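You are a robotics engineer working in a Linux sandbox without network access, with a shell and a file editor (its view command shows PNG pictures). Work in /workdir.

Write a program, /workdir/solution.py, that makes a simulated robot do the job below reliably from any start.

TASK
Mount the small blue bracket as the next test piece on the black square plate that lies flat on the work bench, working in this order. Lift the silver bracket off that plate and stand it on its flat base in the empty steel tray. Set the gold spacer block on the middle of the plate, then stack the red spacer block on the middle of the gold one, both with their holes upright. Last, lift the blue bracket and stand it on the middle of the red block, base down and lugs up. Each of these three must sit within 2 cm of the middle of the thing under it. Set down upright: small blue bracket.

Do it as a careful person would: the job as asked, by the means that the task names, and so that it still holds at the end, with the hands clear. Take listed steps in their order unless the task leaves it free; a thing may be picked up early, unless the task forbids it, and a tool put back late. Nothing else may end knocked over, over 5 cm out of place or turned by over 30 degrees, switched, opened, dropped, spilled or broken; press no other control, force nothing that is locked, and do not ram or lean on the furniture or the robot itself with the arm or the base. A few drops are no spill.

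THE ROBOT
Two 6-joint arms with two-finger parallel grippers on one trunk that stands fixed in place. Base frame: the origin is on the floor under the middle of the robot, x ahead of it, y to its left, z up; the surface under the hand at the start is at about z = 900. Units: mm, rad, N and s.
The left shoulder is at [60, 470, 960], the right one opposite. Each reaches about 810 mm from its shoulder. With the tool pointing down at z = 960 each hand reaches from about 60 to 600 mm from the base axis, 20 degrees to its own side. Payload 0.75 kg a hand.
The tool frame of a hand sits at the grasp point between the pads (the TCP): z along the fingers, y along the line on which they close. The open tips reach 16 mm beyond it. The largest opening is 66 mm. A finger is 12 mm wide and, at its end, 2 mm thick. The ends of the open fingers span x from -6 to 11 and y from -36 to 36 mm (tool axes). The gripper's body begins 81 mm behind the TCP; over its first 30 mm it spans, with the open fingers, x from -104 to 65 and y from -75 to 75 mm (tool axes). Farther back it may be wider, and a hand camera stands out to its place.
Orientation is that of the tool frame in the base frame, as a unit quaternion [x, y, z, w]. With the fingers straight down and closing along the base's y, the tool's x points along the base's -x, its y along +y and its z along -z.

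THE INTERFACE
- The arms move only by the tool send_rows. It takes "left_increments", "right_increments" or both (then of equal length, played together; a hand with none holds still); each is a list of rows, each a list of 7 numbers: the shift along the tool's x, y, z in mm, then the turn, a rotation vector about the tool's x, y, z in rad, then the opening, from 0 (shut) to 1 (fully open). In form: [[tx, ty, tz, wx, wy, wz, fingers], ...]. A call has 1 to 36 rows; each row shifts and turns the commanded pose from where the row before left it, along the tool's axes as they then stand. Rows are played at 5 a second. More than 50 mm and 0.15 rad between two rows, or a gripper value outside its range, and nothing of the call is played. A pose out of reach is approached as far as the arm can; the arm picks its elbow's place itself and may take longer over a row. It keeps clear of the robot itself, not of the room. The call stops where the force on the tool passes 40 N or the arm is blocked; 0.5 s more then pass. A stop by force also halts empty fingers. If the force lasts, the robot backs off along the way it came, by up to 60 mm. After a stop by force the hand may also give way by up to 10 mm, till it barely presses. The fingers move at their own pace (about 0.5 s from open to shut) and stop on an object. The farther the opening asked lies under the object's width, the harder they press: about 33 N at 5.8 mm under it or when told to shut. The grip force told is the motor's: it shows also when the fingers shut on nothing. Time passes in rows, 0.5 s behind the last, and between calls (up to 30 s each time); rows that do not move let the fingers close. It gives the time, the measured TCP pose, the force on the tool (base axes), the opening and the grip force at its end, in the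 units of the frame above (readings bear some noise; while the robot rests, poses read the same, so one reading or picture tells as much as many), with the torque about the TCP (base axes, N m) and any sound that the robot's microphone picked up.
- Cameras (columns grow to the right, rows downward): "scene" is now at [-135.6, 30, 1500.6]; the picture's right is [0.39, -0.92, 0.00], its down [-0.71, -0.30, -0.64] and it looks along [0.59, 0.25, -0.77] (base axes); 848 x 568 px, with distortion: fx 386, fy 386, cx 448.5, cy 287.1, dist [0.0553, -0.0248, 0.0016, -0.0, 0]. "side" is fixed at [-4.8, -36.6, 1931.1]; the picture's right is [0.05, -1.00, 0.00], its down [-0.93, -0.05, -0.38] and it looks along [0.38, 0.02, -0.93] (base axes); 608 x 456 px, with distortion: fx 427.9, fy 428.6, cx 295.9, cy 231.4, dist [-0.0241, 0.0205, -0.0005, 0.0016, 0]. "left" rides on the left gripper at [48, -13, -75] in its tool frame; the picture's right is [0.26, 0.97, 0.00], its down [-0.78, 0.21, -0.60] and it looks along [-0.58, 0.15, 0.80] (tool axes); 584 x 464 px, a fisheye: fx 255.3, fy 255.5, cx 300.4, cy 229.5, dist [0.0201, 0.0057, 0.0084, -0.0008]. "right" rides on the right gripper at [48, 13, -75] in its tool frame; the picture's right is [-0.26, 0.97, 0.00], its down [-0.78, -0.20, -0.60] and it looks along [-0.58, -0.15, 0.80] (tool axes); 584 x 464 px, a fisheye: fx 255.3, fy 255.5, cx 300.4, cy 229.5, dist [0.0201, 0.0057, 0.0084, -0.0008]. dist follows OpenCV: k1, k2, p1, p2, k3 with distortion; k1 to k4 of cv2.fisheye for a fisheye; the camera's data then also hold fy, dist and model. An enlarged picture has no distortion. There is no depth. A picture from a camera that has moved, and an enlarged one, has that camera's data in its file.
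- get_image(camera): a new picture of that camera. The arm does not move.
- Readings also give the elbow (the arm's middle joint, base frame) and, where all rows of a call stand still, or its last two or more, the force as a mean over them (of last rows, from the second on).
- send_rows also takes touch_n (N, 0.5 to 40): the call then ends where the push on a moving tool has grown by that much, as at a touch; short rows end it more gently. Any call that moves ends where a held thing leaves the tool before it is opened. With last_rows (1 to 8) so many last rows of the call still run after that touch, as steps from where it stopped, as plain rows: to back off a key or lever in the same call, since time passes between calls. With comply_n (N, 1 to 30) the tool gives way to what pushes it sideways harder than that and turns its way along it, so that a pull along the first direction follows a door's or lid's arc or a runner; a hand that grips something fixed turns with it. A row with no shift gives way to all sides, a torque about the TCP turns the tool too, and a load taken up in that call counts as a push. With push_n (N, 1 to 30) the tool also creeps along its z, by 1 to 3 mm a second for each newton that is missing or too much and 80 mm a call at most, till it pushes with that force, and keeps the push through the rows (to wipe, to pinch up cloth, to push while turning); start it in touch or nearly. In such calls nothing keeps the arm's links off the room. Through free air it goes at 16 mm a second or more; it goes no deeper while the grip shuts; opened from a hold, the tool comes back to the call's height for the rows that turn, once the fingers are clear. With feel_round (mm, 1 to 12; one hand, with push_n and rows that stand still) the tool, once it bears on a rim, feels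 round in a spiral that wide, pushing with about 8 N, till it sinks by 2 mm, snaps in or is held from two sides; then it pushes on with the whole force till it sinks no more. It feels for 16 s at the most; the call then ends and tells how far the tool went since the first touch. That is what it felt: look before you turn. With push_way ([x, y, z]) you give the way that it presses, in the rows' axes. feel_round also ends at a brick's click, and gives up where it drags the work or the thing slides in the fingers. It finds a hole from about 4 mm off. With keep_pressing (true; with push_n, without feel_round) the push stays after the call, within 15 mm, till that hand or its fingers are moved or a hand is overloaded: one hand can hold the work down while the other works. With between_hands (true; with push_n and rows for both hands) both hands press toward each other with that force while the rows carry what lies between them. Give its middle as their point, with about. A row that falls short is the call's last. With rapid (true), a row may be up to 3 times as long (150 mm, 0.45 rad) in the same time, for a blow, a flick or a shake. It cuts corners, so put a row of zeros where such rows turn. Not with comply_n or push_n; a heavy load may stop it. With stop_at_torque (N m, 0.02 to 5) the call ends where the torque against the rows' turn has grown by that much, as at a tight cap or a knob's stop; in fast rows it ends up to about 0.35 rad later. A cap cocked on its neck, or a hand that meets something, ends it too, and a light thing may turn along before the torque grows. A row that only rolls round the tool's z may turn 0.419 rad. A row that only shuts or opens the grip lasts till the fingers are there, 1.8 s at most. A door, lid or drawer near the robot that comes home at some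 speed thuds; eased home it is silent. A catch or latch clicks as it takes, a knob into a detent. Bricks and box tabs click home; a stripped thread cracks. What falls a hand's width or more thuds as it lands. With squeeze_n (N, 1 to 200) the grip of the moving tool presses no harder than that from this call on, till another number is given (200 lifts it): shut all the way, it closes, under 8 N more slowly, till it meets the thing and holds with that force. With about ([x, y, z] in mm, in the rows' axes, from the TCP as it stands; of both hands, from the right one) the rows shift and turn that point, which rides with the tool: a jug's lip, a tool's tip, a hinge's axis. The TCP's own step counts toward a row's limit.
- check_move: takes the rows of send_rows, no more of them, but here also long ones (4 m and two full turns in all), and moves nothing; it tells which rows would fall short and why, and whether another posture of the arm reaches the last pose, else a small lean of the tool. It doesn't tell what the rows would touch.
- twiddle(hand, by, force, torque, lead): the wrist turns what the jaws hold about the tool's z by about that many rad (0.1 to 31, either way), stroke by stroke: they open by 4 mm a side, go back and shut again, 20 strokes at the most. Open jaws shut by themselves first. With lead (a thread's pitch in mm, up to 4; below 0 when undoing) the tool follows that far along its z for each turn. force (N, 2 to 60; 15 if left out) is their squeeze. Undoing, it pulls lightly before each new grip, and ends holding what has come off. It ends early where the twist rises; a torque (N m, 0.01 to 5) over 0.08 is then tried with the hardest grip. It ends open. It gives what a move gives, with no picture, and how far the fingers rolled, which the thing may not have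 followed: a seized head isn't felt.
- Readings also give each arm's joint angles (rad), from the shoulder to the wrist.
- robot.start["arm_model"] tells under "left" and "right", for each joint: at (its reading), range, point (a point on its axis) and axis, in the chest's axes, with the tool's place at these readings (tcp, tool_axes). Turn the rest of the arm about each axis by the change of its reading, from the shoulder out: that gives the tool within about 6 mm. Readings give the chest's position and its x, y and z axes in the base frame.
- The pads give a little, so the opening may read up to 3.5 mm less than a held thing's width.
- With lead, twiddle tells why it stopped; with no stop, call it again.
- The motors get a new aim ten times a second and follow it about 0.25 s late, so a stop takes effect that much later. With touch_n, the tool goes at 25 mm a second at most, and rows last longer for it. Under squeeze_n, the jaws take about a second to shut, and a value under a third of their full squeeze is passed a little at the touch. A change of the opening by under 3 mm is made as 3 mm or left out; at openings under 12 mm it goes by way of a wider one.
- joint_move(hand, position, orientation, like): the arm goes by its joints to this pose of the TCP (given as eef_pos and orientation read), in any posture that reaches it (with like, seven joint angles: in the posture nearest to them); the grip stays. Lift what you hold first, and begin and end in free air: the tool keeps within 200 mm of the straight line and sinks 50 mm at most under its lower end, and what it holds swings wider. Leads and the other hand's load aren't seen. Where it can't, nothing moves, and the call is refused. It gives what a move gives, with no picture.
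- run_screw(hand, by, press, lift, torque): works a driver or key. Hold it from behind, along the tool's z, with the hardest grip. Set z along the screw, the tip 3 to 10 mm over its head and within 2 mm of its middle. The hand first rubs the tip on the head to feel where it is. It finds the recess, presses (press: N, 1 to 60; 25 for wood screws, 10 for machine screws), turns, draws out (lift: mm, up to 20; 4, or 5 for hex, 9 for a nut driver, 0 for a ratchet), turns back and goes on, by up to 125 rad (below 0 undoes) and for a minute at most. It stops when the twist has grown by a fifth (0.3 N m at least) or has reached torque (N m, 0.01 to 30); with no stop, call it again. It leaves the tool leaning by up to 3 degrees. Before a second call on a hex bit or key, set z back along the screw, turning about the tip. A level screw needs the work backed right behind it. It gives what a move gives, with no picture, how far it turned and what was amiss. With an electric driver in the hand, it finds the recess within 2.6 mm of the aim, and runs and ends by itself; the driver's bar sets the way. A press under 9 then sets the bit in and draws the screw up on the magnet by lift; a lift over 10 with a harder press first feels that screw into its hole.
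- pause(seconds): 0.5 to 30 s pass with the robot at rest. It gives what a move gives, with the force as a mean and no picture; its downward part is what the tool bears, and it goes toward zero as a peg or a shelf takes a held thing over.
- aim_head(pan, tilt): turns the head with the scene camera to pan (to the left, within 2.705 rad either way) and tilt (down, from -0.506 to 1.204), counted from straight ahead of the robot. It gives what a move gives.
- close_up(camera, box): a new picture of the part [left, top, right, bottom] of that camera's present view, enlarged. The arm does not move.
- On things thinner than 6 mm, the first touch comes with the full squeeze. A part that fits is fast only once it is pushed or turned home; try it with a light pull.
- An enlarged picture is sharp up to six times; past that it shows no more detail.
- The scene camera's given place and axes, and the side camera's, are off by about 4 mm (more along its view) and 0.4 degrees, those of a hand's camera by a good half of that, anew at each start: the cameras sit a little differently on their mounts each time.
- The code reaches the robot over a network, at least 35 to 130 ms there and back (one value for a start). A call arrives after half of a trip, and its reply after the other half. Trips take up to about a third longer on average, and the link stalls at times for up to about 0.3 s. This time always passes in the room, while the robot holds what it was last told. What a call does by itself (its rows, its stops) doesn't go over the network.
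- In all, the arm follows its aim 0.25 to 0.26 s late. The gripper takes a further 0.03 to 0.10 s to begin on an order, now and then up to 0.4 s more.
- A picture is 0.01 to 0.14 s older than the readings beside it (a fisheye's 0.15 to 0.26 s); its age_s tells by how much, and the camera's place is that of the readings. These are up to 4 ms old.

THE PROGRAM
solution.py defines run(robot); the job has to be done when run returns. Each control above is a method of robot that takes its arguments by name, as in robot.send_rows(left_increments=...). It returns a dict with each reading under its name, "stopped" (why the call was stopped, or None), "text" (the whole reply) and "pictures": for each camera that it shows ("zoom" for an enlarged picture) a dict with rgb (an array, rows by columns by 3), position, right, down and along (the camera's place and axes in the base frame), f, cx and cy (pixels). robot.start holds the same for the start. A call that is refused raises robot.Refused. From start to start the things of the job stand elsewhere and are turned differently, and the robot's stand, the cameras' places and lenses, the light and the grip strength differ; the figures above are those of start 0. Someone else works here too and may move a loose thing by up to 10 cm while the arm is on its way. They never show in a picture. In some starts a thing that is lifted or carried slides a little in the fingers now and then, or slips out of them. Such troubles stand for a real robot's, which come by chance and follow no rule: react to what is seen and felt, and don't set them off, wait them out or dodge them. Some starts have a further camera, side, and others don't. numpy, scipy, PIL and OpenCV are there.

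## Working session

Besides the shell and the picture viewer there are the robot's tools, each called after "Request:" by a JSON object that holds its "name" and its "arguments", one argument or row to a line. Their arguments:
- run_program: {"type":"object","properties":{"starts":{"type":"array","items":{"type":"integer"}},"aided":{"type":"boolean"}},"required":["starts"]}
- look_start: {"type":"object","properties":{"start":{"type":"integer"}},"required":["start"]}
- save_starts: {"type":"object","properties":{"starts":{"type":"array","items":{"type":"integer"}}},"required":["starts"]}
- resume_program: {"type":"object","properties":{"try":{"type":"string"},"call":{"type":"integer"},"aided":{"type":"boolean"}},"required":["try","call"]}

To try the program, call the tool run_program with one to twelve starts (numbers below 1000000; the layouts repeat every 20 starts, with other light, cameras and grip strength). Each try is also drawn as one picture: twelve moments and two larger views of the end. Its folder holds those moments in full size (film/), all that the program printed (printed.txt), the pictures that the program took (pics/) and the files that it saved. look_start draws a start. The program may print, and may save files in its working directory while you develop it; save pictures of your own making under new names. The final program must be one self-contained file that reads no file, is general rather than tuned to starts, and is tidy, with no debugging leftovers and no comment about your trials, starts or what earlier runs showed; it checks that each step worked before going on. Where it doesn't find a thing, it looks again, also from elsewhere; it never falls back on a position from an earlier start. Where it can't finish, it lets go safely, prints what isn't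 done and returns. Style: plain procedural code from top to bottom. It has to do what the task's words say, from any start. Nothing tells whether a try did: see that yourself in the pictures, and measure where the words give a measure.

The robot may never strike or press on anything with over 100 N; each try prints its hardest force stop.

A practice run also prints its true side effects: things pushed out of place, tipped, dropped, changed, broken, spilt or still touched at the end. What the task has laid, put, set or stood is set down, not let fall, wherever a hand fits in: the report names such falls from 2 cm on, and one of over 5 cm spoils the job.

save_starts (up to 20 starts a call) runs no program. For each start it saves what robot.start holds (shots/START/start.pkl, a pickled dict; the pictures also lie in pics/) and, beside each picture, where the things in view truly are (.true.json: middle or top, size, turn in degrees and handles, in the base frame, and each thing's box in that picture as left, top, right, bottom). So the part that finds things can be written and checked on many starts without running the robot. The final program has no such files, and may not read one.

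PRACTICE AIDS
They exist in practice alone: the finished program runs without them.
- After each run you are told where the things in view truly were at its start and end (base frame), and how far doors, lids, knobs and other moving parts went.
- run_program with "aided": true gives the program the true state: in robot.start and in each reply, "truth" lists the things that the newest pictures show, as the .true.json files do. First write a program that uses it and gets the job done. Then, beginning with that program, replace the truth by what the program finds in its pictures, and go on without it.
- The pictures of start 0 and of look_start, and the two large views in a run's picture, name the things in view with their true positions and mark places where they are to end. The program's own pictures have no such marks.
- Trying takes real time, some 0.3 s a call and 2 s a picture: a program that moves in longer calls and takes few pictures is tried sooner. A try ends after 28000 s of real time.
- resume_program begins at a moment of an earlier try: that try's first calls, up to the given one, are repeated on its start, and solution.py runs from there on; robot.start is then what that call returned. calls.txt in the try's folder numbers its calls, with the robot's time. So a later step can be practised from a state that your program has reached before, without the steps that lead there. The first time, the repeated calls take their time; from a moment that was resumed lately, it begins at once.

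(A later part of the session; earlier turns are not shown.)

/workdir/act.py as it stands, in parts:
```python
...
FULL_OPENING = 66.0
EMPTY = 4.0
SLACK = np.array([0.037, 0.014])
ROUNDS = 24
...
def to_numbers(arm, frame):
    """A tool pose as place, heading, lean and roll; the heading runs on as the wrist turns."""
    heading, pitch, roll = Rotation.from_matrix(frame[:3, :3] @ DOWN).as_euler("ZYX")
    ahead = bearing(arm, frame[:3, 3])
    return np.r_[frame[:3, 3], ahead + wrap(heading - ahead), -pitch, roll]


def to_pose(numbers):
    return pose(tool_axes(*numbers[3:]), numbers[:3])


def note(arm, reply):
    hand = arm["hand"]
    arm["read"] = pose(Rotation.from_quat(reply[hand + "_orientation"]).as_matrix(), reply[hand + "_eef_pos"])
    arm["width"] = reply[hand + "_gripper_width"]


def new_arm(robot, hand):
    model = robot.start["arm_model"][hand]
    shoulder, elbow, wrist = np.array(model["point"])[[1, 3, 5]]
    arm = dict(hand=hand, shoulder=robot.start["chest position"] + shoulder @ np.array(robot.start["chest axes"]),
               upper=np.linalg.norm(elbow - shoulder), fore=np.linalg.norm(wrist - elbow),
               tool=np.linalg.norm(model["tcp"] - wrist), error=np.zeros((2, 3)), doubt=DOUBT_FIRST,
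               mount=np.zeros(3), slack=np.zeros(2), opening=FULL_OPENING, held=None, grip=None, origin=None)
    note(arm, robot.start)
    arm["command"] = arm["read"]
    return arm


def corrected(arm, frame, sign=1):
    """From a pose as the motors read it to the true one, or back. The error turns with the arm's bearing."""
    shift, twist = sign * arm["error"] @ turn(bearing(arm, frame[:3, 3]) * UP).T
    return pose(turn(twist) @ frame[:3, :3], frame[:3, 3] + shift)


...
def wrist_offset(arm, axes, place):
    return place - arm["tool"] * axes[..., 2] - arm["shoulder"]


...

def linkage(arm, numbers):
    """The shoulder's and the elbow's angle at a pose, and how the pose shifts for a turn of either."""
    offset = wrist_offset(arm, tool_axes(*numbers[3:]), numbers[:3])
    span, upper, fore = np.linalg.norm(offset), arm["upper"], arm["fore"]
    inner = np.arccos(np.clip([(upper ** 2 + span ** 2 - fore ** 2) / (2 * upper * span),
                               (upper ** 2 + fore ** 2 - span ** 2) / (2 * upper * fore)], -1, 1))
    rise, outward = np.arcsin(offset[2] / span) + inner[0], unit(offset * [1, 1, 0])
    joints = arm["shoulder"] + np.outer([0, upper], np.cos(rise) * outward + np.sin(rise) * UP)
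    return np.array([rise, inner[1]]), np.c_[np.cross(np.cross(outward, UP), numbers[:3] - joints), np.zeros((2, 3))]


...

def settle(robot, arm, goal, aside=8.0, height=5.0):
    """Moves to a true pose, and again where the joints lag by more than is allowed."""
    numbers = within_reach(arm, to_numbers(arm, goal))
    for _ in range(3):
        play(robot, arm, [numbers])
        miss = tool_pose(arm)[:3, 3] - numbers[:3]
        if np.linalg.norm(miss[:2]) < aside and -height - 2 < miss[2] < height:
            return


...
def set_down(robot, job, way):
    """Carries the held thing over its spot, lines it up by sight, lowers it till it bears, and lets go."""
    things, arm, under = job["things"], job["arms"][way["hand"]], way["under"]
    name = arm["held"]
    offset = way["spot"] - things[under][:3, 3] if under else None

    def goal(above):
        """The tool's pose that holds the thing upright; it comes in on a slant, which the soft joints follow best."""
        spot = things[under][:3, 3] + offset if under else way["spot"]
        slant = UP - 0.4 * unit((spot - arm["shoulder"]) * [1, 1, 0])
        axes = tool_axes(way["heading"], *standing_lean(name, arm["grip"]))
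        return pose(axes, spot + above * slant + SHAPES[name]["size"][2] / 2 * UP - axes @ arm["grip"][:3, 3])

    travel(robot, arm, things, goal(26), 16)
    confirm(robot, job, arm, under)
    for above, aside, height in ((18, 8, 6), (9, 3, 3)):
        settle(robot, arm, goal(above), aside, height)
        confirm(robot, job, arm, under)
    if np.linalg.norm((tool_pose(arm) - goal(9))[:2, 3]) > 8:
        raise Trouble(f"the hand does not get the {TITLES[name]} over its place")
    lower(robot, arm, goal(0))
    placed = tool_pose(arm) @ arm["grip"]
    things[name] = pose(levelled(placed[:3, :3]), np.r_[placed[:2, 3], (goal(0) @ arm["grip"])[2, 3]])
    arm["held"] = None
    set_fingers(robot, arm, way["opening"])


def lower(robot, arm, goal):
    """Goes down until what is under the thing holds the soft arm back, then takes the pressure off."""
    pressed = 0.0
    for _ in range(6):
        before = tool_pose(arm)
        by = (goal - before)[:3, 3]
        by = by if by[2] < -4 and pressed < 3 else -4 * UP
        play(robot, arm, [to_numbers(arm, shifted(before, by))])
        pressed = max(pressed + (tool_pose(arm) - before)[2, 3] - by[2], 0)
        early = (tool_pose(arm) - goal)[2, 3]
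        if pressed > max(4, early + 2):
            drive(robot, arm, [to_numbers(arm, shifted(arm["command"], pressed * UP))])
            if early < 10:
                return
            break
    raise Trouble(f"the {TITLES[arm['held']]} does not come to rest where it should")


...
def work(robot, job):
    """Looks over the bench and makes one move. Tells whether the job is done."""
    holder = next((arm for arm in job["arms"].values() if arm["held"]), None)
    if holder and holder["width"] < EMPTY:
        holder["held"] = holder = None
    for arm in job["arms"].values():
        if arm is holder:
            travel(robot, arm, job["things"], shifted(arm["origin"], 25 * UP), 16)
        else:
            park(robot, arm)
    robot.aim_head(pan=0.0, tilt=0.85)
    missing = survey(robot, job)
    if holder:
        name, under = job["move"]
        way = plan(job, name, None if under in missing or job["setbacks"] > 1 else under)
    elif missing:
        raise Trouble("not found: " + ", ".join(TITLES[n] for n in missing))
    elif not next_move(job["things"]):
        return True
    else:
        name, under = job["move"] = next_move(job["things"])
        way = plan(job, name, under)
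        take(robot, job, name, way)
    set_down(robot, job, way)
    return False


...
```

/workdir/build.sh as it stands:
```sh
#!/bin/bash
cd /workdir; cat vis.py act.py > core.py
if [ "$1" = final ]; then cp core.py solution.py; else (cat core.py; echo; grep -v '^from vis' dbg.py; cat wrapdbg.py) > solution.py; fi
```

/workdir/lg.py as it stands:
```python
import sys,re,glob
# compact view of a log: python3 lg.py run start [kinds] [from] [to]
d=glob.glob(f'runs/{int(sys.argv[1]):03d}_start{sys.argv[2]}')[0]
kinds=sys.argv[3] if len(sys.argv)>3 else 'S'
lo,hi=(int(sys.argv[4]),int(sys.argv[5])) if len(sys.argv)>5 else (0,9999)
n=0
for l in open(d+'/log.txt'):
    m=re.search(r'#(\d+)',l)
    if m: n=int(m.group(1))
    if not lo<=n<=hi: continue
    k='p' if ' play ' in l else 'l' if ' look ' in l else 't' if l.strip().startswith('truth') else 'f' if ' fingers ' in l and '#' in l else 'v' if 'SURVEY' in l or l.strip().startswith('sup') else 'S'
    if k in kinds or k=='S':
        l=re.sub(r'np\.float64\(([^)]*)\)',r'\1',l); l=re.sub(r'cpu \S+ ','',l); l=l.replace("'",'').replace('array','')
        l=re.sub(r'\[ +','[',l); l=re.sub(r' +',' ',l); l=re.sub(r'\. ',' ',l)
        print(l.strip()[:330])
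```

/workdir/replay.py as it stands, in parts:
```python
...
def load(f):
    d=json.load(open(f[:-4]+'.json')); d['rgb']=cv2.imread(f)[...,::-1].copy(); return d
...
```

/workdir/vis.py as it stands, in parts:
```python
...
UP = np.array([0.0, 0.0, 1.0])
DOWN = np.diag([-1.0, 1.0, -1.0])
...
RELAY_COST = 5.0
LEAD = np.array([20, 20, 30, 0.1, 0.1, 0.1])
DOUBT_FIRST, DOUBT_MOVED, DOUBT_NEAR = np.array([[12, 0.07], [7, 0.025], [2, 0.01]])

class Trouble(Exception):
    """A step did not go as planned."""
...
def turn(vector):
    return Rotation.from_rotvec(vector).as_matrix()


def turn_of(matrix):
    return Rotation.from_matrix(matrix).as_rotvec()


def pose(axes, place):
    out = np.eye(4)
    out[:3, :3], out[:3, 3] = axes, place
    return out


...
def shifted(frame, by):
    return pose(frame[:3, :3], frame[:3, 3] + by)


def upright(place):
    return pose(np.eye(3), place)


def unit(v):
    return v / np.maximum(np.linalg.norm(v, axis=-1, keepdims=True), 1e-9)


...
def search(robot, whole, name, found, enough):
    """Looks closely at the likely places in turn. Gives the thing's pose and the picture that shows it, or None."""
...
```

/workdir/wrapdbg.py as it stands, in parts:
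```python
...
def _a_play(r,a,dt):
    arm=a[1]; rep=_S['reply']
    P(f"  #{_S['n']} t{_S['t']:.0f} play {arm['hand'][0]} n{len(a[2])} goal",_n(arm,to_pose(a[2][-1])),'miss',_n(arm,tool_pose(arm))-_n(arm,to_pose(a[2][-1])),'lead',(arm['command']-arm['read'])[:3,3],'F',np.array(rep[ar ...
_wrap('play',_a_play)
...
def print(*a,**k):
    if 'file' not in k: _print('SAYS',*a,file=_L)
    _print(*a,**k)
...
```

```bash
cd /workdir; cat > an9.py <<'E'
from an8 import *
from scipy.optimize import least_squares
ALL=pickle.load(open('v/all.pkl','rb'))
def adj(x,E,c0):
    # joint lead change for a left-multiplied small motion E about c0
    p=x['T'][:3,3]
    return np.linalg.solve(x['J'],np.r_[E[:3]*1000+np.cross(E[3:],p-c0),E[3:]])
def grav(x):
    J=x['J']; return J[2]/500   # dz/dq, per 500 mm
def sim(D,par,ret=False):
    b,g=par[:6],par[6:9]; seg=0; res=[]; q=None; out=[]
    c0=D[0]['T'][:3,3]
    for x in D:
        E=par[9+6*seg:15+6*seg]
        off=adj(x,E,c0)-grav(x)*np.array([0,g[0],g[1],0,g[2],0])
        q=x['before'].copy()
        for k,c in enumerate(x['seq']):
            q=np.clip(q,c+off-b,c+off+b)
        if x['stop']: seg+=1; c0=x['T'][:3,3]; continue
        if x['T'][2,3]>940 and np.abs(x['seq'][-1]-x['seq'][0]).max()>.005: res.append(q-x['q']); out.append(x)
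    return (np.array(res),out) if ret else np.r_[np.ravel(res),par[9:]*.02]
for name,H in ALL.items():
  for h,D in H.items():
    if len(D)<20: continue
    ns=1+sum(bool(x['stop']) for x in D)
    r=least_squares(lambda p:sim(D,p),np.r_[np.full(6,.008),np.zeros(3+6*ns)],loss='soft_l1',f_scale=.003)
    res,out=sim(D,r.x,True)
    z=np.array([x['J'][2]@e for x,e in zip(out,res)])
    print(name,h[0],len(res),'b',r.x[:6]*1000,'g',r.x[6:9]*1000,'E',r.x[9:15]*1000,'res',res.std(0)*1000,'z %.1f %.1f'%(z.std(),np.abs(z).max()))
E
python3 an9.py
```

```text
009_start10 l 16 b [ 3.  17.9  7.9  2.4  4.7  2.8] g [23.   1.6 43.7] E [ -2.    2.2   2.3 -15.5  -9.1   2. ] res [1.1 4.3 3.9 1.8 3.3 3.1] z 1.7 4.0
009_start10 r 57 b [ 4.1 18.9  7.9  5.   3.6  3.2] g [24.  13.9  0.5] E [-0.6 -1.9  2.2 19.  -9.6  0.4] res [3.2 4.9 4.7 5.  4.2 3.8] z 2.0 4.3
009_start11 l 27 b [-1.1 20.2  7.8  4.5  3.1  4.7] g [22.8  7.5 25.4] E [ -1.8   1.4   1.7 -18.8 -14.1  -0.3] res [2.8 3.1 5.6 4.  5.3 4.3] z 1.8 3.7
009_start11 r 28 b [ 3.1 18.5  7.6  3.7  2.9  3.6] g [21.9  9.8 26.9] E [ -2.1   1.    3.1  -7.9 -20.7   1.9] res [1.2 3.1 4.1 2.7 3.3 3.7] z 1.3 3.8
009_start12 l 54 b [-0.7 18.6  9.1  2.5  4.9  2.4] g [22.1 12.9 12.7] E [ -0.9   0.2   3.5 -11.1 -13.2  -0. ] res [2.  3.7 4.2 2.9 3.6 2.9] z 1.7 5.3
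009_start13 l 12 b [ 3.8 21.3  9.2  0.7  3.3  4.2] g [26.2  6.7 28.2] E [ -1.8   0.5   4.1   0.4 -16.    0.8] res [1.2 3.7 3.7 2.6 3.1 2.8] z 1.2 1.7
009_start13 r 65 b [ 2.8 17.7  6.6  2.9  2.8  4.3] g [23.  14.2 -4.6] E [ -0.6   0.4   3.4  11.2 -12.5  -0.2] res [1.8 3.6 4.2 2.7 3.4 3.4] z 1.7 5.7
010_start14 l 51 b [-2.5 19.9  4.8  2.3  3.5  3.3] g [24.4  4.2 18.1] E [ -2.    0.1   0.7 -14.1 -10.8  -0. ] res [ 3.3  7.8 12.7  4.4  7.   5.2] z 4.7 19.4
010_start14 r 13 b [ 2.9 20.3  6.   2.   0.2  2.6] g [30.1 -3.4 96.7] E [ -2.4   0.8   2.7  -9.4 -19.4   3.6] res [1.7 3.4 5.1 2.2 3.8 3.1] z 1.7 3.7
010_start15 l 37 b [-3.3 19.6 10.6  4.   5.1  4.2] g [20.   6.  26.3] E [ -0.9   0.3  -1.2 -10.4  -1.8   3.1] res [2.7 5.  6.7 4.4 4.2 4.4] z 3.1 12.3
010_start15 r 57 b [ 3.1 19.8  8.8  2.2  4.7  3.3] g [22.9 11.4 -5.4] E [ -2.2   0.2   4.6 -12.  -19.9   0.2] res [1.8 4.8 7.6 3.1 5.4 3.4] z 1.8 4.5
010_start7 r 51 b [-0.7 16.   9.   2.2  4.9  3.3] g [19.5  3.8 35.1] E [-1.4 -0.5  1.2 12.4 -8.4  0.1] res [3.5 4.3 6.7 3.7 4.9 4.3] z 2.2 5.9
```

```bash
cd /workdir; cp act.py v/act_old10.py; python3 - <<'E'
s=open('act.py').read()
a=s.index('def linkage(arm, numbers):'); b=s.index('def settle(')
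s=s[:a]+'''def linkage(arm, frame):
    """The shoulder's and the elbow's angle at a tool pose, their places, and the direction of their axes."""
    offset = wrist_offset(arm, frame[:3, :3], frame[:3, 3])
    span, upper, fore = np.linalg.norm(offset), arm["upper"], arm["fore"]
    inner = np.arccos(np.clip([(upper ** 2 + span ** 2 - fore ** 2) / (2 * upper * span),
                               (upper ** 2 + fore ** 2 - span ** 2) / (2 * upper * fore)], -1, 1))
    rise, outward = np.arcsin(offset[2] / span) + inner[0], unit(offset * [1, 1, 0])
    joints = arm["shoulder"] + np.outer([0, upper], np.cos(rise) * outward + np.sin(rise) * UP)
    return np.array([rise, inner[1]]), joints, np.cross(outward, UP)


def command_for(arm, frame):
    """What to command for a pose: shoulder and elbow sag, and stay behind by their slack in the way they last went."""
    _, joints, axis = linkage(arm, frame)
    leads = SLACK * arm["ways"] + SAG * np.cross(axis, frame[:3, 3] - joints)[:, 2]
    for joint, lead in zip(joints[::-1], leads[::-1]):
        frame = pose(turn(lead * axis), joint) @ upright(-joint) @ frame
    return to_numbers(arm, frame)


def in_steps(path):
    """The path after its first pose, in steps that are short enough for one row each."""
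    counts = [int(max(np.linalg.norm(d[:3]) / 32, np.abs(d[3:]).sum() / 0.14)) + 1 for d in np.diff(path, axis=0)]
    return [numbers for a, b, count in zip(path, path[1:], counts) for numbers in np.linspace(a, b, count + 1)[1:]]


def drive(robot, arm, commands):
    """Sends the arm through commanded poses and waits a row at the end."""
    steps = in_steps([arm["command"], *commands, commands[-1]])
    for start in range(0, len(steps), 36):
        poses = [to_pose(numbers) for numbers in [arm["command"]] + steps[start:start + 36]]
        rows = [np.r_[step[:3, 3], turn_of(step[:3, :3]), arm["opening"] / FULL_OPENING].tolist()
                for step in np.linalg.inv(poses[:-1]) @ poses[1:]]
        reply = robot.send_rows(**{arm["hand"] + "_increments": rows})
        note(arm, reply)
        arm["command"] = to_numbers(arm, arm["read"] if reply["stopped"] else poses[-1])
        if reply["stopped"]:
            raise Trouble(f"the {arm['hand']} arm {reply['stopped'].split(';')[0]}")


def play(robot, arm, path):
    """Moves through true poses, given as numbers, and takes up a joint's slack wherever it turns back."""
    path = [to_numbers(arm, corrected(arm, to_pose(numbers), -1)) for numbers in path]
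    frames = [to_pose(numbers) for numbers in in_steps([to_numbers(arm, arm["read"])] + path)]
    angles, commands = linkage(arm, arm["read"])[0], []
    for last, frame in zip([arm["read"]] + frames, frames):
        change = linkage(arm, frame)[0] - angles
        change[np.abs(change) < 0.004] = 0
        if (change * arm["ways"] < 0).any():
            arm["ways"] = np.where(change, np.sign(change), arm["ways"])
            commands.append(command_for(arm, last))
        commands.append(command_for(arm, frame))
        angles = angles + change
    drive(robot, arm, commands)
    # Rows are relative, so what is left of the lag is made up for by counting on from where the arm has got to.
    arm["command"] += np.clip(command_for(arm, arm["read"]) - arm["command"], -MOST_LAG, MOST_LAG)


'''+s[b:]
s=s.replace('SLACK = np.array([0.037, 0.014])','SLACK = np.array([0.019, 0.008])\nSAG = np.array([4.6e-5, 2e-5])\nMOST_LAG = np.array([8, 8, 8, 0.04, 0.04, 0.04])')
s=s.replace('slack=np.zeros(2)','ways=-np.ones(2)').replace('''    arm["command"] = arm["read"]
    return arm''','''    arm["command"] = command_for(arm, arm["read"])
    return arm''')
s=s.replace('drive(robot, arm, [to_numbers(arm, shifted(arm["command"], pressed * UP))])','drive(robot, arm, [arm["command"] + np.r_[pressed * UP, np.zeros(3)]])\n            arm["command"] = command_for(arm, arm["read"])')
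s=s.replace('goal(26), 16)','goal(26), 20)').replace('25 * UP), 16)','25 * UP), 20)')
open('act.py','w').write(s)
v=open('vis.py').read().replace('LEAD = np.array([20, 20, 30, 0.1, 0.1, 0.1])\n',''); open('vis.py','w').write(v)
w=open('wrapdbg.py').read().replace("(arm['command']-arm['read'])[:3,3]","arm['command'][:3]-arm['read'][:3,3]").replace("(arm['slack']>0)*1","(arm['ways']>0)*1"); open('wrapdbg.py','w').write(w)
E
./build.sh; python3 - <<'E'
from core import *
import pickle,glob
np.set_printoptions(precision=1,suppress=True,linewidth=200)
class R: pass
for f in sorted(glob.glob('shots/*/start.pkl'))[:14]:
    r=R(); r.start=pickle.load(open(f,'rb'))
    out=[]
    for h in('left','right'):
        a=new_arm(r,h); out.append((turn_of(a['read'][:3,:3]@DOWN.T)*1000, turn_of(to_pose(a['command'])[:3,:3]@DOWN.T)*1000, a['command'][:3]-a['read'][:3,3]))
    print(f,*out[0],'|',*out[1])
E
```

```text
shots/0/start.pkl [2. 8. 2.] [ 2.  14.7  2. ] [ 0.5 -0.  -2.1] | [-2.  8. -2.] [-2.  18.3 -2. ] [ 1.3  0.  -2.6]
shots/1/start.pkl [10.  6. -2.] [10.7  6.4 -2. ] [-0.2  0.4 -0. ] | [-6.  8.  2.] [-9.1 10.7  2. ] [-0.  -0.  -1.4]
shots/10/start.pkl [10.  6. -2.] [10.5  6.3 -2. ] [-0.2  0.4  0.1] | [-10.   6.   2.] [-12.5   8.1   2. ] [-0.1 -0.1 -1.1]
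shots/1029/start.pkl [12.  6. -2.] [12.7  6.4 -2. ] [-0.2  0.4 -0. ] | [-12.   6.   0.] [-14.    7.2   0. ] [-0.1 -0.2 -0.7]
shots/11/start.pkl [10.  6.  0.] [12.2  7.3  0. ] [-0.1  0.2 -0.8] | [20. 32. -2.] [22.5 35.5 -2. ] [-0.1  0.1 -1.4]
shots/1130/start.pkl [10.  6. -2.] [10.2  6.1 -2. ] [-0.3  0.5  0.3] | [-6.  8.  2.] [-9.4 12.3  2. ] [ 0.1  0.1 -1.8]
shots/12/start.pkl [ 8.  8. -2.] [11.4 12.3 -2. ] [ 0.1 -0.1 -1.8] | [ 2.  6. -2.] [ 2.  16.3 -2. ] [ 1.3 -0.  -2.6]
shots/120/start.pkl [ 4.  8. -2.] [ 6.2 16.9 -2. ] [ 1.3 -0.3 -2.5] | [-2.  6. -2.] [-2.  16.3 -2. ] [ 1.3 -0.  -2.6]
shots/1231/start.pkl [10.  4. -2.] [12.4  5.4 -2. ] [-0.1  0.1 -0.9] | [-10.   6.   0.] [-10.2   6.1  -0. ] [-0.3 -0.5  0.3]
shots/13/start.pkl [-2. 10. -2.] [-2.  15.7 -2. ] [ 0.3  0.  -1.8] | [-6.  4.  0.] [-9.6  8.7  0. ] [ 0.3  0.2 -1.9]
shots/1332/start.pkl [ 8.  6. -2.] [11.8  9.2 -2. ] [ 0.1 -0.1 -1.6] | [-10.   8.   2.] [-9.3  7.6  2. ] [-0.3 -0.6  0.9]
shots/14/start.pkl [ 8.  6. -2.] [12.   9.4 -2. ] [ 0.1 -0.1 -1.7] | [14. 34. -2.] [16.1 37.8 -2. ] [-0.1  0.1 -1.4]
shots/1433/start.pkl [-2. 10. -2.] [-2.  15.7 -2. ] [ 0.2  0.  -1.8] | [-4.  6.  0.] [-7.8 10.9 -0. ] [ 0.3  0.2 -1.9]
shots/15/start.pkl [ 8.  8. -2.] [11.8 11.3 -2. ] [ 0.1 -0.2 -1.6] | [20. 32. -2.] [22.5 35.6 -2. ] [-0.1  0.1 -1.4]
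```

```bash
cd /workdir; python3 - <<'E'
s=open('act.py').read()
s=s.replace('''        change = linkage(arm, frame)[0] - angles
        change[np.abs(change) < 0.004] = 0
        if (change * arm["ways"] < 0).any():
            arm["ways"] = np.where(change, np.sign(change), arm["ways"])
            commands.append(command_for(arm, last))
        commands.append(command_for(arm, frame))
        angles = angles + change
''','''        change = linkage(arm, frame)[0] - angles
        change[np.abs(change) < 0.004] = 0
        ways = np.where(change, np.sign(change), arm["ways"])
        if (ways != arm["ways"]).any():
            arm["ways"] = ways
            commands.append(command_for(arm, last))
        commands.append(command_for(arm, frame))
        angles += change
''').replace('ways=-np.ones(2)','ways=np.zeros(2)')
open('act.py','w').write(s)
E
./build.sh
cat > st.py <<'E'
import sys,re,glob,numpy as np
# tracking statistics of a run
for d in sorted(glob.glob(f'runs/{int(sys.argv[1]):03d}_start*')):
    M=[]
    for l in open(d+'/log.txt'):
        m=re.search(r'#(\d+) t\d+ play (\w) n(\d+) goal \[([^\]]*)\] miss \[([^\]]*)\]',l)
        if m: M.append([int(m[1]),int(m[3])]+[float(x) for x in m[4].split()]+[float(x) for x in m[5].split()])
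    M=np.array(M); ok=M[:,4]<1100; M=M[ok]; z=M[:,10]; xy=np.hypot(M[:,8],M[:,9])
    print(d[5:],len(M),'z mean %.1f sd %.1f'%(z.mean(),z.std()),'xy rms %.1f'%np.sqrt((xy**2).mean()),'worst',[(int(r[0]),int(r[1]),round(r[10]),round(np.hypot(r[8],r[9]))) for r in M[(np.abs(z)>6)|(xy>8)]], l.strip())
E
python3 st.py 10
```

```text
010_start14 74 z mean 0.2 sd 6.3 xy rms 2.3 worst [(22, 1, -8, 1), (23, 1, 19, 0), (24, 1, -9, 2), (25, 7, -6, 3), (29, 1, 9, 4), (48, 17, -9, 3), (59, 1, 11, 2), (60, 1, -12, 1), (62, 11, 7, 2), (106, 1, 26, 2), (107, 1, -20, 2), (108, 1, -8, 1), (109, 1, -23, 3)] END t 178.5
010_start15 102 z mean 0.0 sd 6.8 xy rms 2.2 worst [(11, 18, -10, 6), (15, 1, -11, 0), (16, 1, 12, 2), (25, 1, -22, 0), (37, 18, 7, 5), (49, 1, -26, 1), (50, 1, 10, 1), (63, 19, 7, 6), (67, 1, 7, 2), (75, 1, 18, 1), (77, 8, -17, 5), (93, 1, 8, 2), (100, 1, 8, 2), (101, 1, -9, 2), (123, 12, -7, 1), (166, 1, 16, 1), (167, 1, -11, 1), (168, 1, -27, 1), (203, 1, 23, 4)] END t 277.2
010_start7 55 z mean 0.7 sd 4.0 xy rms 2.0 worst [(23, 1, -6, 2), (89, 1, 18, 2), (90, 1, -15, 2), (125, 7, 6, 3)] END t 142.9
```

Request:
{"name": "run_program", "arguments": {
  "starts": [15,16,18,19],
  "aided": true
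}}

```text
start 15: the program ran to its end; ended at 167 s after 159 calls; force stops 0; side effects: none; picture: runs/011_start15/film.png
truly, at the start (base frame, mm): plain bracket middle [470.0, -17.0, 924.0], turned -90.0 degrees; parts tray top [437.0, -176.0, 903.0], turned 178.0 degrees; spacer block middle [372.0, -74.0, 912.0], turned -6.0 degrees; black test plate middle [470.0, -17.0, 902.0], turned -90.0 degrees; spacer block middle [407.0, 231.0, 912.0], turned -132.0 degrees; small blue bracket middle [463.0, 172.0, 919.0], turned 0.0 degrees; hex key middle [562.0, -587.0, 902.0], turned -87.0 degrees; spanner middle [572.0, -427.0, 904.0], turned -93.0 degrees; hose offcut middle [565.0, 23.0, 905.0], turned -90.0 degrees; pusher middle [625.0, 313.0, 921.0], slid to 0.0 (shut 0.0, open 112.0); sponge middle [590.0, -1000.0, 916.0]
truly, at the end (base frame, mm): plain bracket middle [436.0, -174.0, 923.0], turned -141.0 degrees; parts tray top [437.0, -176.0, 903.0], turned 178.0 degrees; spacer block middle [465.0, -12.0, 917.0], turned 50.0 degrees; black test plate middle [464.0, -11.0, 902.0], turned -90.0 degrees; spacer block middle [466.0, -14.0, 942.0], turned -140.0 degrees; small blue bracket middle [465.0, -15.0, 974.0], turned -50.0 degrees; spanner middle [572.0, -427.0, 904.0], turned -93.0 degrees; hex key middle [562.0, -587.0, 902.0], turned -87.0 degrees; steel parts tray middle [437.0, -176.0, 911.0], turned 178.0 degrees; pusher middle [625.0, 313.0, 921.0], slid to 0.0 (shut 0.0, open 112.0)
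truly, parts that move: pusher slides from 0 (shut) to 112 (open) mm: 0 at the start, 0 to 0 on the way, 0 at the end; lift platen slides from 0 (shut) to 100 (open) mm: 100 at the start, 100 to 100 on the way, 100 at the end; air start button slides from 0 (shut) to 3 (open) mm: -0 at the start, -0 to -0 on the way, -0 at the end; air vent button slides from 0 (shut) to 3 (open) mm: -0 at the start, -0 to -0 on the way, -0 at the end; clamp jaw slides from 0 (shut) to 58 (open) mm: 0 at the start, 0 to 0 on the way, 0 at the end
Setback: the gold block is not where it was seen.
Done: the silver bracket stands in the tray, and the blue one on the stack.

start 16: the program ran to its end; ended at 187 s after 185 calls; force stops 0; side effects: none; picture: runs/011_start16/film.png
truly, at the start (base frame, mm): plain bracket middle [420.0, -55.0, 924.0], turned -90.0 degrees; parts tray top [405.0, -276.0, 903.0], turned 102.0 degrees; spacer block middle [299.0, -91.0, 912.0], turned 151.0 degrees; black test plate middle [420.0, -55.0, 902.0], turned -90.0 degrees; spacer block middle [354.0, 114.0, 912.0], turned 122.0 degrees; small blue bracket middle [357.0, 183.0, 919.0], turned 0.0 degrees; steel parts tray middle [405.0, -276.0, 911.0], turned 102.0 degrees; hose offcut middle [515.0, -15.0, 905.0], turned -90.0 degrees; pusher middle [575.0, 163.0, 921.0], slid to 0.0 (shut 0.0, open 112.0)
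truly, at the end (base frame, mm): plain bracket middle [406.0, -277.0, 923.0], turned -151.0 degrees; parts tray top [405.0, -276.0, 903.0], turned 102.0 degrees; spacer block middle [420.0, -54.0, 917.0], turned 140.0 degrees; black test plate middle [420.0, -55.0, 902.0], turned -90.0 degrees; spacer block middle [422.0, -53.0, 942.0], turned 51.0 degrees; small blue bracket middle [419.0, -47.0, 974.0], turned -59.0 degrees; steel parts tray middle [405.0, -276.0, 911.0], turned 102.0 degrees; spanner middle [522.0, -465.0, 904.0], turned -93.0 degrees; hex key middle [512.0, -625.0, 902.0], turned -87.0 degrees; lift platen middle [685.0, -409.0, 1181.0], slid to 100.0 (shut 0.0, open 100.0); air start button middle [666.0, -498.0, 938.0], slid to -0.0 (shut 0.0, open 3.0); air vent button middle [666.0, -538.0, 938.0], slid to -0.0 (shut 0.0, open 3.0)
truly, parts that move: pusher slides from 0 (shut) to 112 (open) mm: 0 at the start, 0 to 0 on the way, 0 at the end; lift platen slides from 0 (shut) to 100 (open) mm: 100 at the start, 100 to 100 on the way, 100 at the end; air start button slides from 0 (shut) to 3 (open) mm: -0 at the start, -0 to -0 on the way, -0 at the end; air vent button slides from 0 (shut) to 3 (open) mm: -0 at the start, -0 to -0 on the way, -0 at the end; clamp jaw slides from 0 (shut) to 58 (open) mm: 0 at the start, 0 to 0 on the way, 0 at the end
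Setback: the red block is not where it was seen.
Setback: the right arm stopped in row 4 (right hand): the held thing left the tool.
Done: the silver bracket stands in the tray, and the blue one on the stack.

start 18: the program ran to its end; ended at 185 s after 194 calls; force stops 0; side effects: none; picture: runs/011_start18/film.png
truly, at the start (base frame, mm): plain bracket middle [420.0, 101.0, 924.0], turned -90.0 degrees; parts tray top [378.0, -189.0, 903.0], turned -105.0 degrees; spacer block middle [256.0, 149.0, 912.0], turned 119.0 degrees; black test plate middle [420.0, 101.0, 902.0], turned -90.0 degrees; spacer block middle [317.0, 286.0, 912.0], turned -94.0 degrees; small blue bracket middle [423.0, 272.0, 919.0], turned 0.0 degrees; hex key middle [512.0, -469.0, 902.0], turned -87.0 degrees; spanner middle [522.0, -309.0, 904.0], turned -93.0 degrees; steel parts tray middle [378.0, -189.0, 911.0], turned -105.0 degrees; lift platen middle [685.0, -359.0, 1181.0], slid to 100.0 (shut 0.0, open 100.0); hose offcut middle [515.0, 141.0, 905.0], turned -90.0 degrees; pusher middle [575.0, 213.0, 921.0], slid to 0.0 (shut 0.0, open 112.0); air start button middle [666.0, -448.0, 938.0], slid to -0.0 (shut 0.0, open 3.0); air vent button middle [666.0, -488.0, 938.0], slid to -0.0 (shut 0.0, open 3.0)
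truly, at the end (base frame, mm): plain bracket middle [381.0, -190.0, 923.0], turned -141.0 degrees; parts tray top [378.0, -189.0, 903.0], turned -105.0 degrees; spacer block middle [422.0, 98.0, 917.0], turned 130.0 degrees; black test plate middle [421.0, 100.0, 902.0], turned -90.0 degrees; spacer block middle [421.0, 97.0, 942.0], turned -140.0 degrees; small blue bracket middle [421.0, 97.0, 974.0], turned -50.0 degrees; hex key middle [512.0, -469.0, 902.0], turned -87.0 degrees; spanner middle [522.0, -309.0, 904.0], turned -93.0 degrees; steel parts tray middle [378.0, -189.0, 911.0], turned -105.0 degrees; lift platen middle [685.0, -359.0, 1181.0], slid to 100.0 (shut 0.0, open 100.0); air vent button middle [666.0, -488.0, 938.0], slid to -0.0 (shut 0.0, open 3.0); air start button middle [666.0, -448.0, 938.0], slid to -0.0 (shut 0.0, open 3.0); pusher middle [575.0, 213.0, 921.0], slid to 0.0 (shut 0.0, open 112.0)
truly, parts that move: lift platen slides from 0 (shut) to 100 (open) mm: 100 at the start, 100 to 100 on the way, 100 at the end; pusher slides from 0 (shut) to 112 (open) mm: 0 at the start, 0 to 0 on the way, 0 at the end; air start button slides from 0 (shut) to 3 (open) mm: -0 at the start, -0 to -0 on the way, -0 at the end; air vent button slides from 0 (shut) to 3 (open) mm: -0 at the start, -0 to -0 on the way, -0 at the end; clamp jaw slides from 0 (shut) to 58 (open) mm: 0 at the start, 0 to 0 on the way, 0 at the end
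Setback: the blue bracket is not where it was seen.
Done: the silver bracket stands in the tray, and the blue one on the stack.

start 19: the program ran to its end; ended at 144 s after 142 calls; force stops 0; side effects: none; picture: runs/011_start19/film.png
truly, at the start (base frame, mm): plain bracket middle [420.0, 85.0, 924.0], turned -90.0 degrees; parts tray top [342.0, -160.0, 903.0], turned -85.0 degrees; spacer block middle [314.0, 23.0, 912.0], turned 157.0 degrees; black test plate middle [420.0, 85.0, 902.0], turned -90.0 degrees; spacer block middle [358.0, 238.0, 912.0], turned 135.0 degrees; small blue bracket middle [456.0, 232.0, 919.0], turned 0.0 degrees; steel parts tray middle [342.0, -160.0, 911.0], turned -85.0 degrees; hose offcut middle [515.0, 125.0, 905.0], turned -90.0 degrees; pusher middle [575.0, 163.0, 921.0], slid to 0.0 (shut 0.0, open 112.0); spanner middle [522.0, -325.0, 904.0], turned -93.0 degrees
truly, at the end (base frame, mm): plain bracket middle [339.0, -115.0, 923.0], turned -60.0 degrees; parts tray top [342.0, -160.0, 903.0], turned -85.0 degrees; spacer block middle [421.0, 84.0, 917.0], turned 131.0 degrees; black test plate middle [420.0, 85.0, 902.0], turned -90.0 degrees; spacer block middle [422.0, 82.0, 942.0], turned 131.0 degrees; small blue bracket middle [422.0, 80.0, 974.0], turned -48.0 degrees; hex key middle [512.0, -485.0, 902.0], turned -87.0 degrees; spanner middle [522.0, -325.0, 904.0], turned -93.0 degrees; steel parts tray middle [342.0, -160.0, 911.0], turned -85.0 degrees; lift platen middle [685.0, -409.0, 1181.0], slid to 100.0 (shut 0.0, open 100.0); air start button middle [666.0, -498.0, 938.0], slid to -0.0 (shut 0.0, open 3.0); air vent button middle [666.0, -538.0, 938.0], slid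 to -0.0 (shut 0.0, open 3.0)
truly, parts that move: pusher slides from 0 (shut) to 112 (open) mm: 0 at the start, 0 to 0 on the way, 0 at the end; lift platen slides from 0 (shut) to 100 (open) mm: 100 at the start, 100 to 100 on the way, 100 at the end; air start button slides from 0 (shut) to 3 (open) mm: -0 at the start, -0 to -0 on the way, -0 at the end; air vent button slides from 0 (shut) to 3 (open) mm: -0 at the start, -0 to -0 on the way, -0 at the end; clamp jaw slides from 0 (shut) to 58 (open) mm: 0 at the start, 0 to 0 on the way, 0 at the end; lift speed knob turns from 0 (shut) to 180 (open) degrees: 90 at the start, 90 to 90 on the way, 90 at the end
Done: the silver bracket stands in the tray, and the blue one on the stack.
```

```bash
cd /workdir; python3 st.py 11; python3 lg.py 11 15 plf 10 34 | cut -c1-230; grep -n "SURVEY" runs/011_start15/log.txt | cut -c1-260
```

```text
011_start15 57 z mean 0.4 sd 2.0 xy rms 2.0 worst [] END t 165.5
011_start16 67 z mean 0.6 sd 3.1 xy rms 1.6 worst [(105, 1, 14, 1), (106, 1, 7, 2), (129, 1, -6, 1), (151, 12, -7, 0), (169, 1, -7, 3)] END t 185.7
011_start18 69 z mean 0.1 sd 2.4 xy rms 1.6 worst [(145, 10, -6, 3), (162, 13, -6, 2)] END t 183.9
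011_start19 52 z mean 0.4 sd 2.6 xy rms 1.9 worst [(33, 1, 8, 3), (34, 1, -6, 0)] END t 143.2
PLAN silver->tray {hand: right, width: 28.0, opening: 54.0, cost: 5.6, under: tray, spot: ([442.2, -173.2, 904 ]), heading: 0.7} pick [477 -16.4 933.4 89.9 30 -0 ]
#11 t14 play r n18 goal [476.9 -56.4 1017.6 89.9 30 -0 ] miss [2.1 -1.9 -2.6 -0.6 -0.3 0.3] lead [1.5 1.1 10 ] F [-22.2 -17.2 -8.2] w 54.0 s [0 1]
#12 look silver -> {pl: 0.94, si: 0.68} err [0.7 -10.7 2.2] [0.2 -0.4 4.6] mount 0.0 {tr: 0.31/6, go: 0.83/75, re: 0.76/90, bl: 0.72/184}
#13 t16 play r n1 goal [476.4 -47.3 987 89.6 30 0 ] miss [-2.1 1.3 -3.5 0.3 0 0.7] lead [-1.3 -1.1 26.8] F [18 14.3 1.4] w 54.0 s [1 0]
#14 look silver -> {pl: 0.94, si: 0.75} err [0.7 -10.6 1.8] [0 -0.4 4.7] mount 0.0 {go: 0.84/40, re: 0.77/74, bl: 0.74/176}
#15 t18 play r n1 goal [476.4 -37.2 969.7 89.8 30 0 ] miss [-2.6 -0.6 0.6 -0.3 -0.5 0.2] lead [-0.2 -0.1 4.7] F [-8 -8.5 1.5] w 54.0 s [0 0]
#16 look silver -> {pl: 0.93, si: 0.74} err [0.2 -10.5 2 ] [-0 -0.2 4.4] mount 0.0 {go: 0.84/32, re: 0.78/69, bl: 0.76/168}
#17 t19 play r n1 goal [476.4 -25.2 948.9 90.1 30 0 ] miss [3.3 0.3 5.2 -0.2 0.3 -0.3] lead [2.3 2 11.2] F [-17.7 -16.3 -2.3] w 54.0 s [0 1]
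#18 t20 play r n1 goal [476.4 -25.2 948.9 90.1 30 0 ] miss [-0.4 0.9 -3.9 0.1 -0 -0.1] lead [-0 -0 5.1] F [5.4 4.7 5 ] w 54.0 s [0 0]
#19 look silver -> {pl: 0.92, si: 0.74} err [0.5 -10.9 1.8] [-0 -0.2 4.3] mount 0.0 {go: 0.75/16, re: 0.77/67, bl: 0.73/159}
#20 t22 play r n1 goal [476.4 -16.2 933.4 90 30 0 ] miss [0.3 -1.1 1.7 0.2 0.2 0.1] lead [2.5 2.3 11.3] F [-17.5 -17 -1 ] w 54.0 s [0 1]
#21 look silver -> {pl: 0.91, si: 0.75} err [0.3 -10.9 1.5] [-0 -0.1 4.2] mount 0.0 {go: 0.69/9, re: 0.72/65, bl: 0.72/155}
#22 fingers 0 -> 27.6 tool [476.1 -16.3 935.1 90.2 30.2 -0.1]
#23 t25 play r n1 goal [476.1 -16.3 962 90.2 30.2 -0.1] miss [2 1.5 0.8 0.1 0.2 -0.2] lead [1.4 1.2 34.9] F [-4.1 -4.2 -9.9] w 27.6 s [1 1]
#24 t28 play r n8 goal [432.8 -180.5 972 40 30.2 -0 ] miss [-4.1 3.4 -0.7 0.1 -0.4 0.1] lead [-0.7 -0.6 18.9] F [13.2 12.5 -0.6] w 27.6 s [1 0]
#25 look tray -> {tr: 0.83} err [-2.1 -9.8 -1.6] [-0.2 0.3 4 ] mount -0.2 {go: 0.50/52, si: 0.75/123} grip [5.3 0 10.6] up 28.5 -0.2 bottom 936.6
#26 t29 play r n1 goal [436.3 -178 952.9 40 28.5 -0.2] miss [0.6 0.3 -1.8 -0.1 0.1 -0.2] lead [3.4 2.9 7.2] F [-11.9 -8.6 -1.6] w 27.6 s [0 1]
#27 look tray -> {tr: 0.83} err [-1.8 -10.1 -1.4] [-0.2 0.3 3.9] mount 0.0 {go: 0.59/41, si: 0.74/123} grip [5 0 11.1] up 27.9 -0.3 bottom 919.8
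#28 t31 play r n1 goal [438.8 -176 944.1 40 27.9 -0.3] miss [1 0.5 0.7 -0.1 0.2 -0.1] lead [3.5 2.9 7.3] F [-13.1 -8.8 -3.1] w 27.6 s [0 1]
#29 look tray -> {tr: 0.87} err [-1.9 -10.1 -1 ] [-0.1 0.3 3.9] mount -0.0 {go: 0.59/35, si: 0.76/123} grip [4.6 0 11.4] up 28.0 -0.3 bottom 913.9
#30 t32 play r n1 goal [441.3 -174.1 935.2 39.9 28.1 -0.3] miss [0 -0.8 1.2 0 -0 0.2] lead [-0.1 -0.1 1.3] F [0.1 -0.4 7.3] w 27.6 s [0 0]
#31 t33 play r n1 goal [441.3 -174.9 932.4 39.9 28.1 -0.1] miss [1.1 0.9 3.6 -0.1 0.5 -0 ] lead [-0.1 -0.1 1.4] F [2.6 1 11 ] w 27.6 s [0 0]
#33 fingers 54.0 -> 53.6 tool [441.6 -174.6 935.3 39.9 28.2 -0.1]
#34 t37 play r n1 goal [441.6 -174.6 970.3 39.9 28.2 -0.1] miss [-0.3 -0.6 2.6 0 -0 -0.1] lead [2.3 1.9 26 ] F [-0.2 0.7 -8.3] w 53.6 s [1 1]
4:#10 t6 SURVEY cpu 1.6 {'tray': ([442, -173, 911], -1, 0), 'plate': ([476, -15, 903], 0, 0), 'gold': ([378, -73, 913], 83, 0), 'red': ([413, 233, 913], 47, 0), 'silver': ([477, -15, 924], 89, 0), 'blue': ([470, 174, 919], 0, 0)} missing []
35:#44 t43 SURVEY cpu 0.4 {'tray': ([442, -173, 911], -1, 0), 'plate': ([477, -15, 903], 0, 0), 'gold': ([378, -73, 912], 83, 0), 'red': ([413, 233, 912], 47, 0), 'silver': ([443, -173, 923], 38, 0), 'blue': ([470, 174, 919], 0, 0)} missing []
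47:#60 t60 SURVEY cpu 0.6 {'tray': ([442, -173, 911], -1, 0), 'plate': ([476, -15, 903], 0, 0), 'gold': ([404, -6, 913], -2, 0), 'red': ([413, 233, 912], 47, 0), 'silver': ([443, -173, 923], 38, 0), 'blue': ([470, 174, 919], 0, 0)} missing []
77:#93 t98 SURVEY cpu 0.4 {'tray': ([442, -173, 911], -1, 0), 'plate': ([474, -9, 903], 0, 0), 'gold': ([471, -9, 917], 51, 0), 'red': ([413, 233, 912], 47, 0), 'silver': ([443, -173, 923], 38, 0), 'blue': ([470, 174, 919], 0, 0)} missing []
107:#126 t131 SURVEY cpu 0.4 {'tray': ([442, -173, 911], -1, 0), 'plate': ([475, -9, 903], 0, 0), 'gold': ([472, -9, 918], 50, 0), 'red': ([472, -12, 942], 40, 0), 'silver': ([443, -173, 923], 38, 0), 'blue': ([470, 174, 919], 0, 0)} missing []
137:#159 t166 SURVEY cpu 0.4 {'tray': ([443, -173, 911], -1, 0), 'plate': ([475, -9, 903], 0, 0), 'gold': ([472, -10, 918], 50, 0), 'red': ([472, -12, 943], 40, 0), 'silver': ([443, -173, 923], 38, 0), 'blue': ([472, -13, 974], -49, 0)} missing []
```

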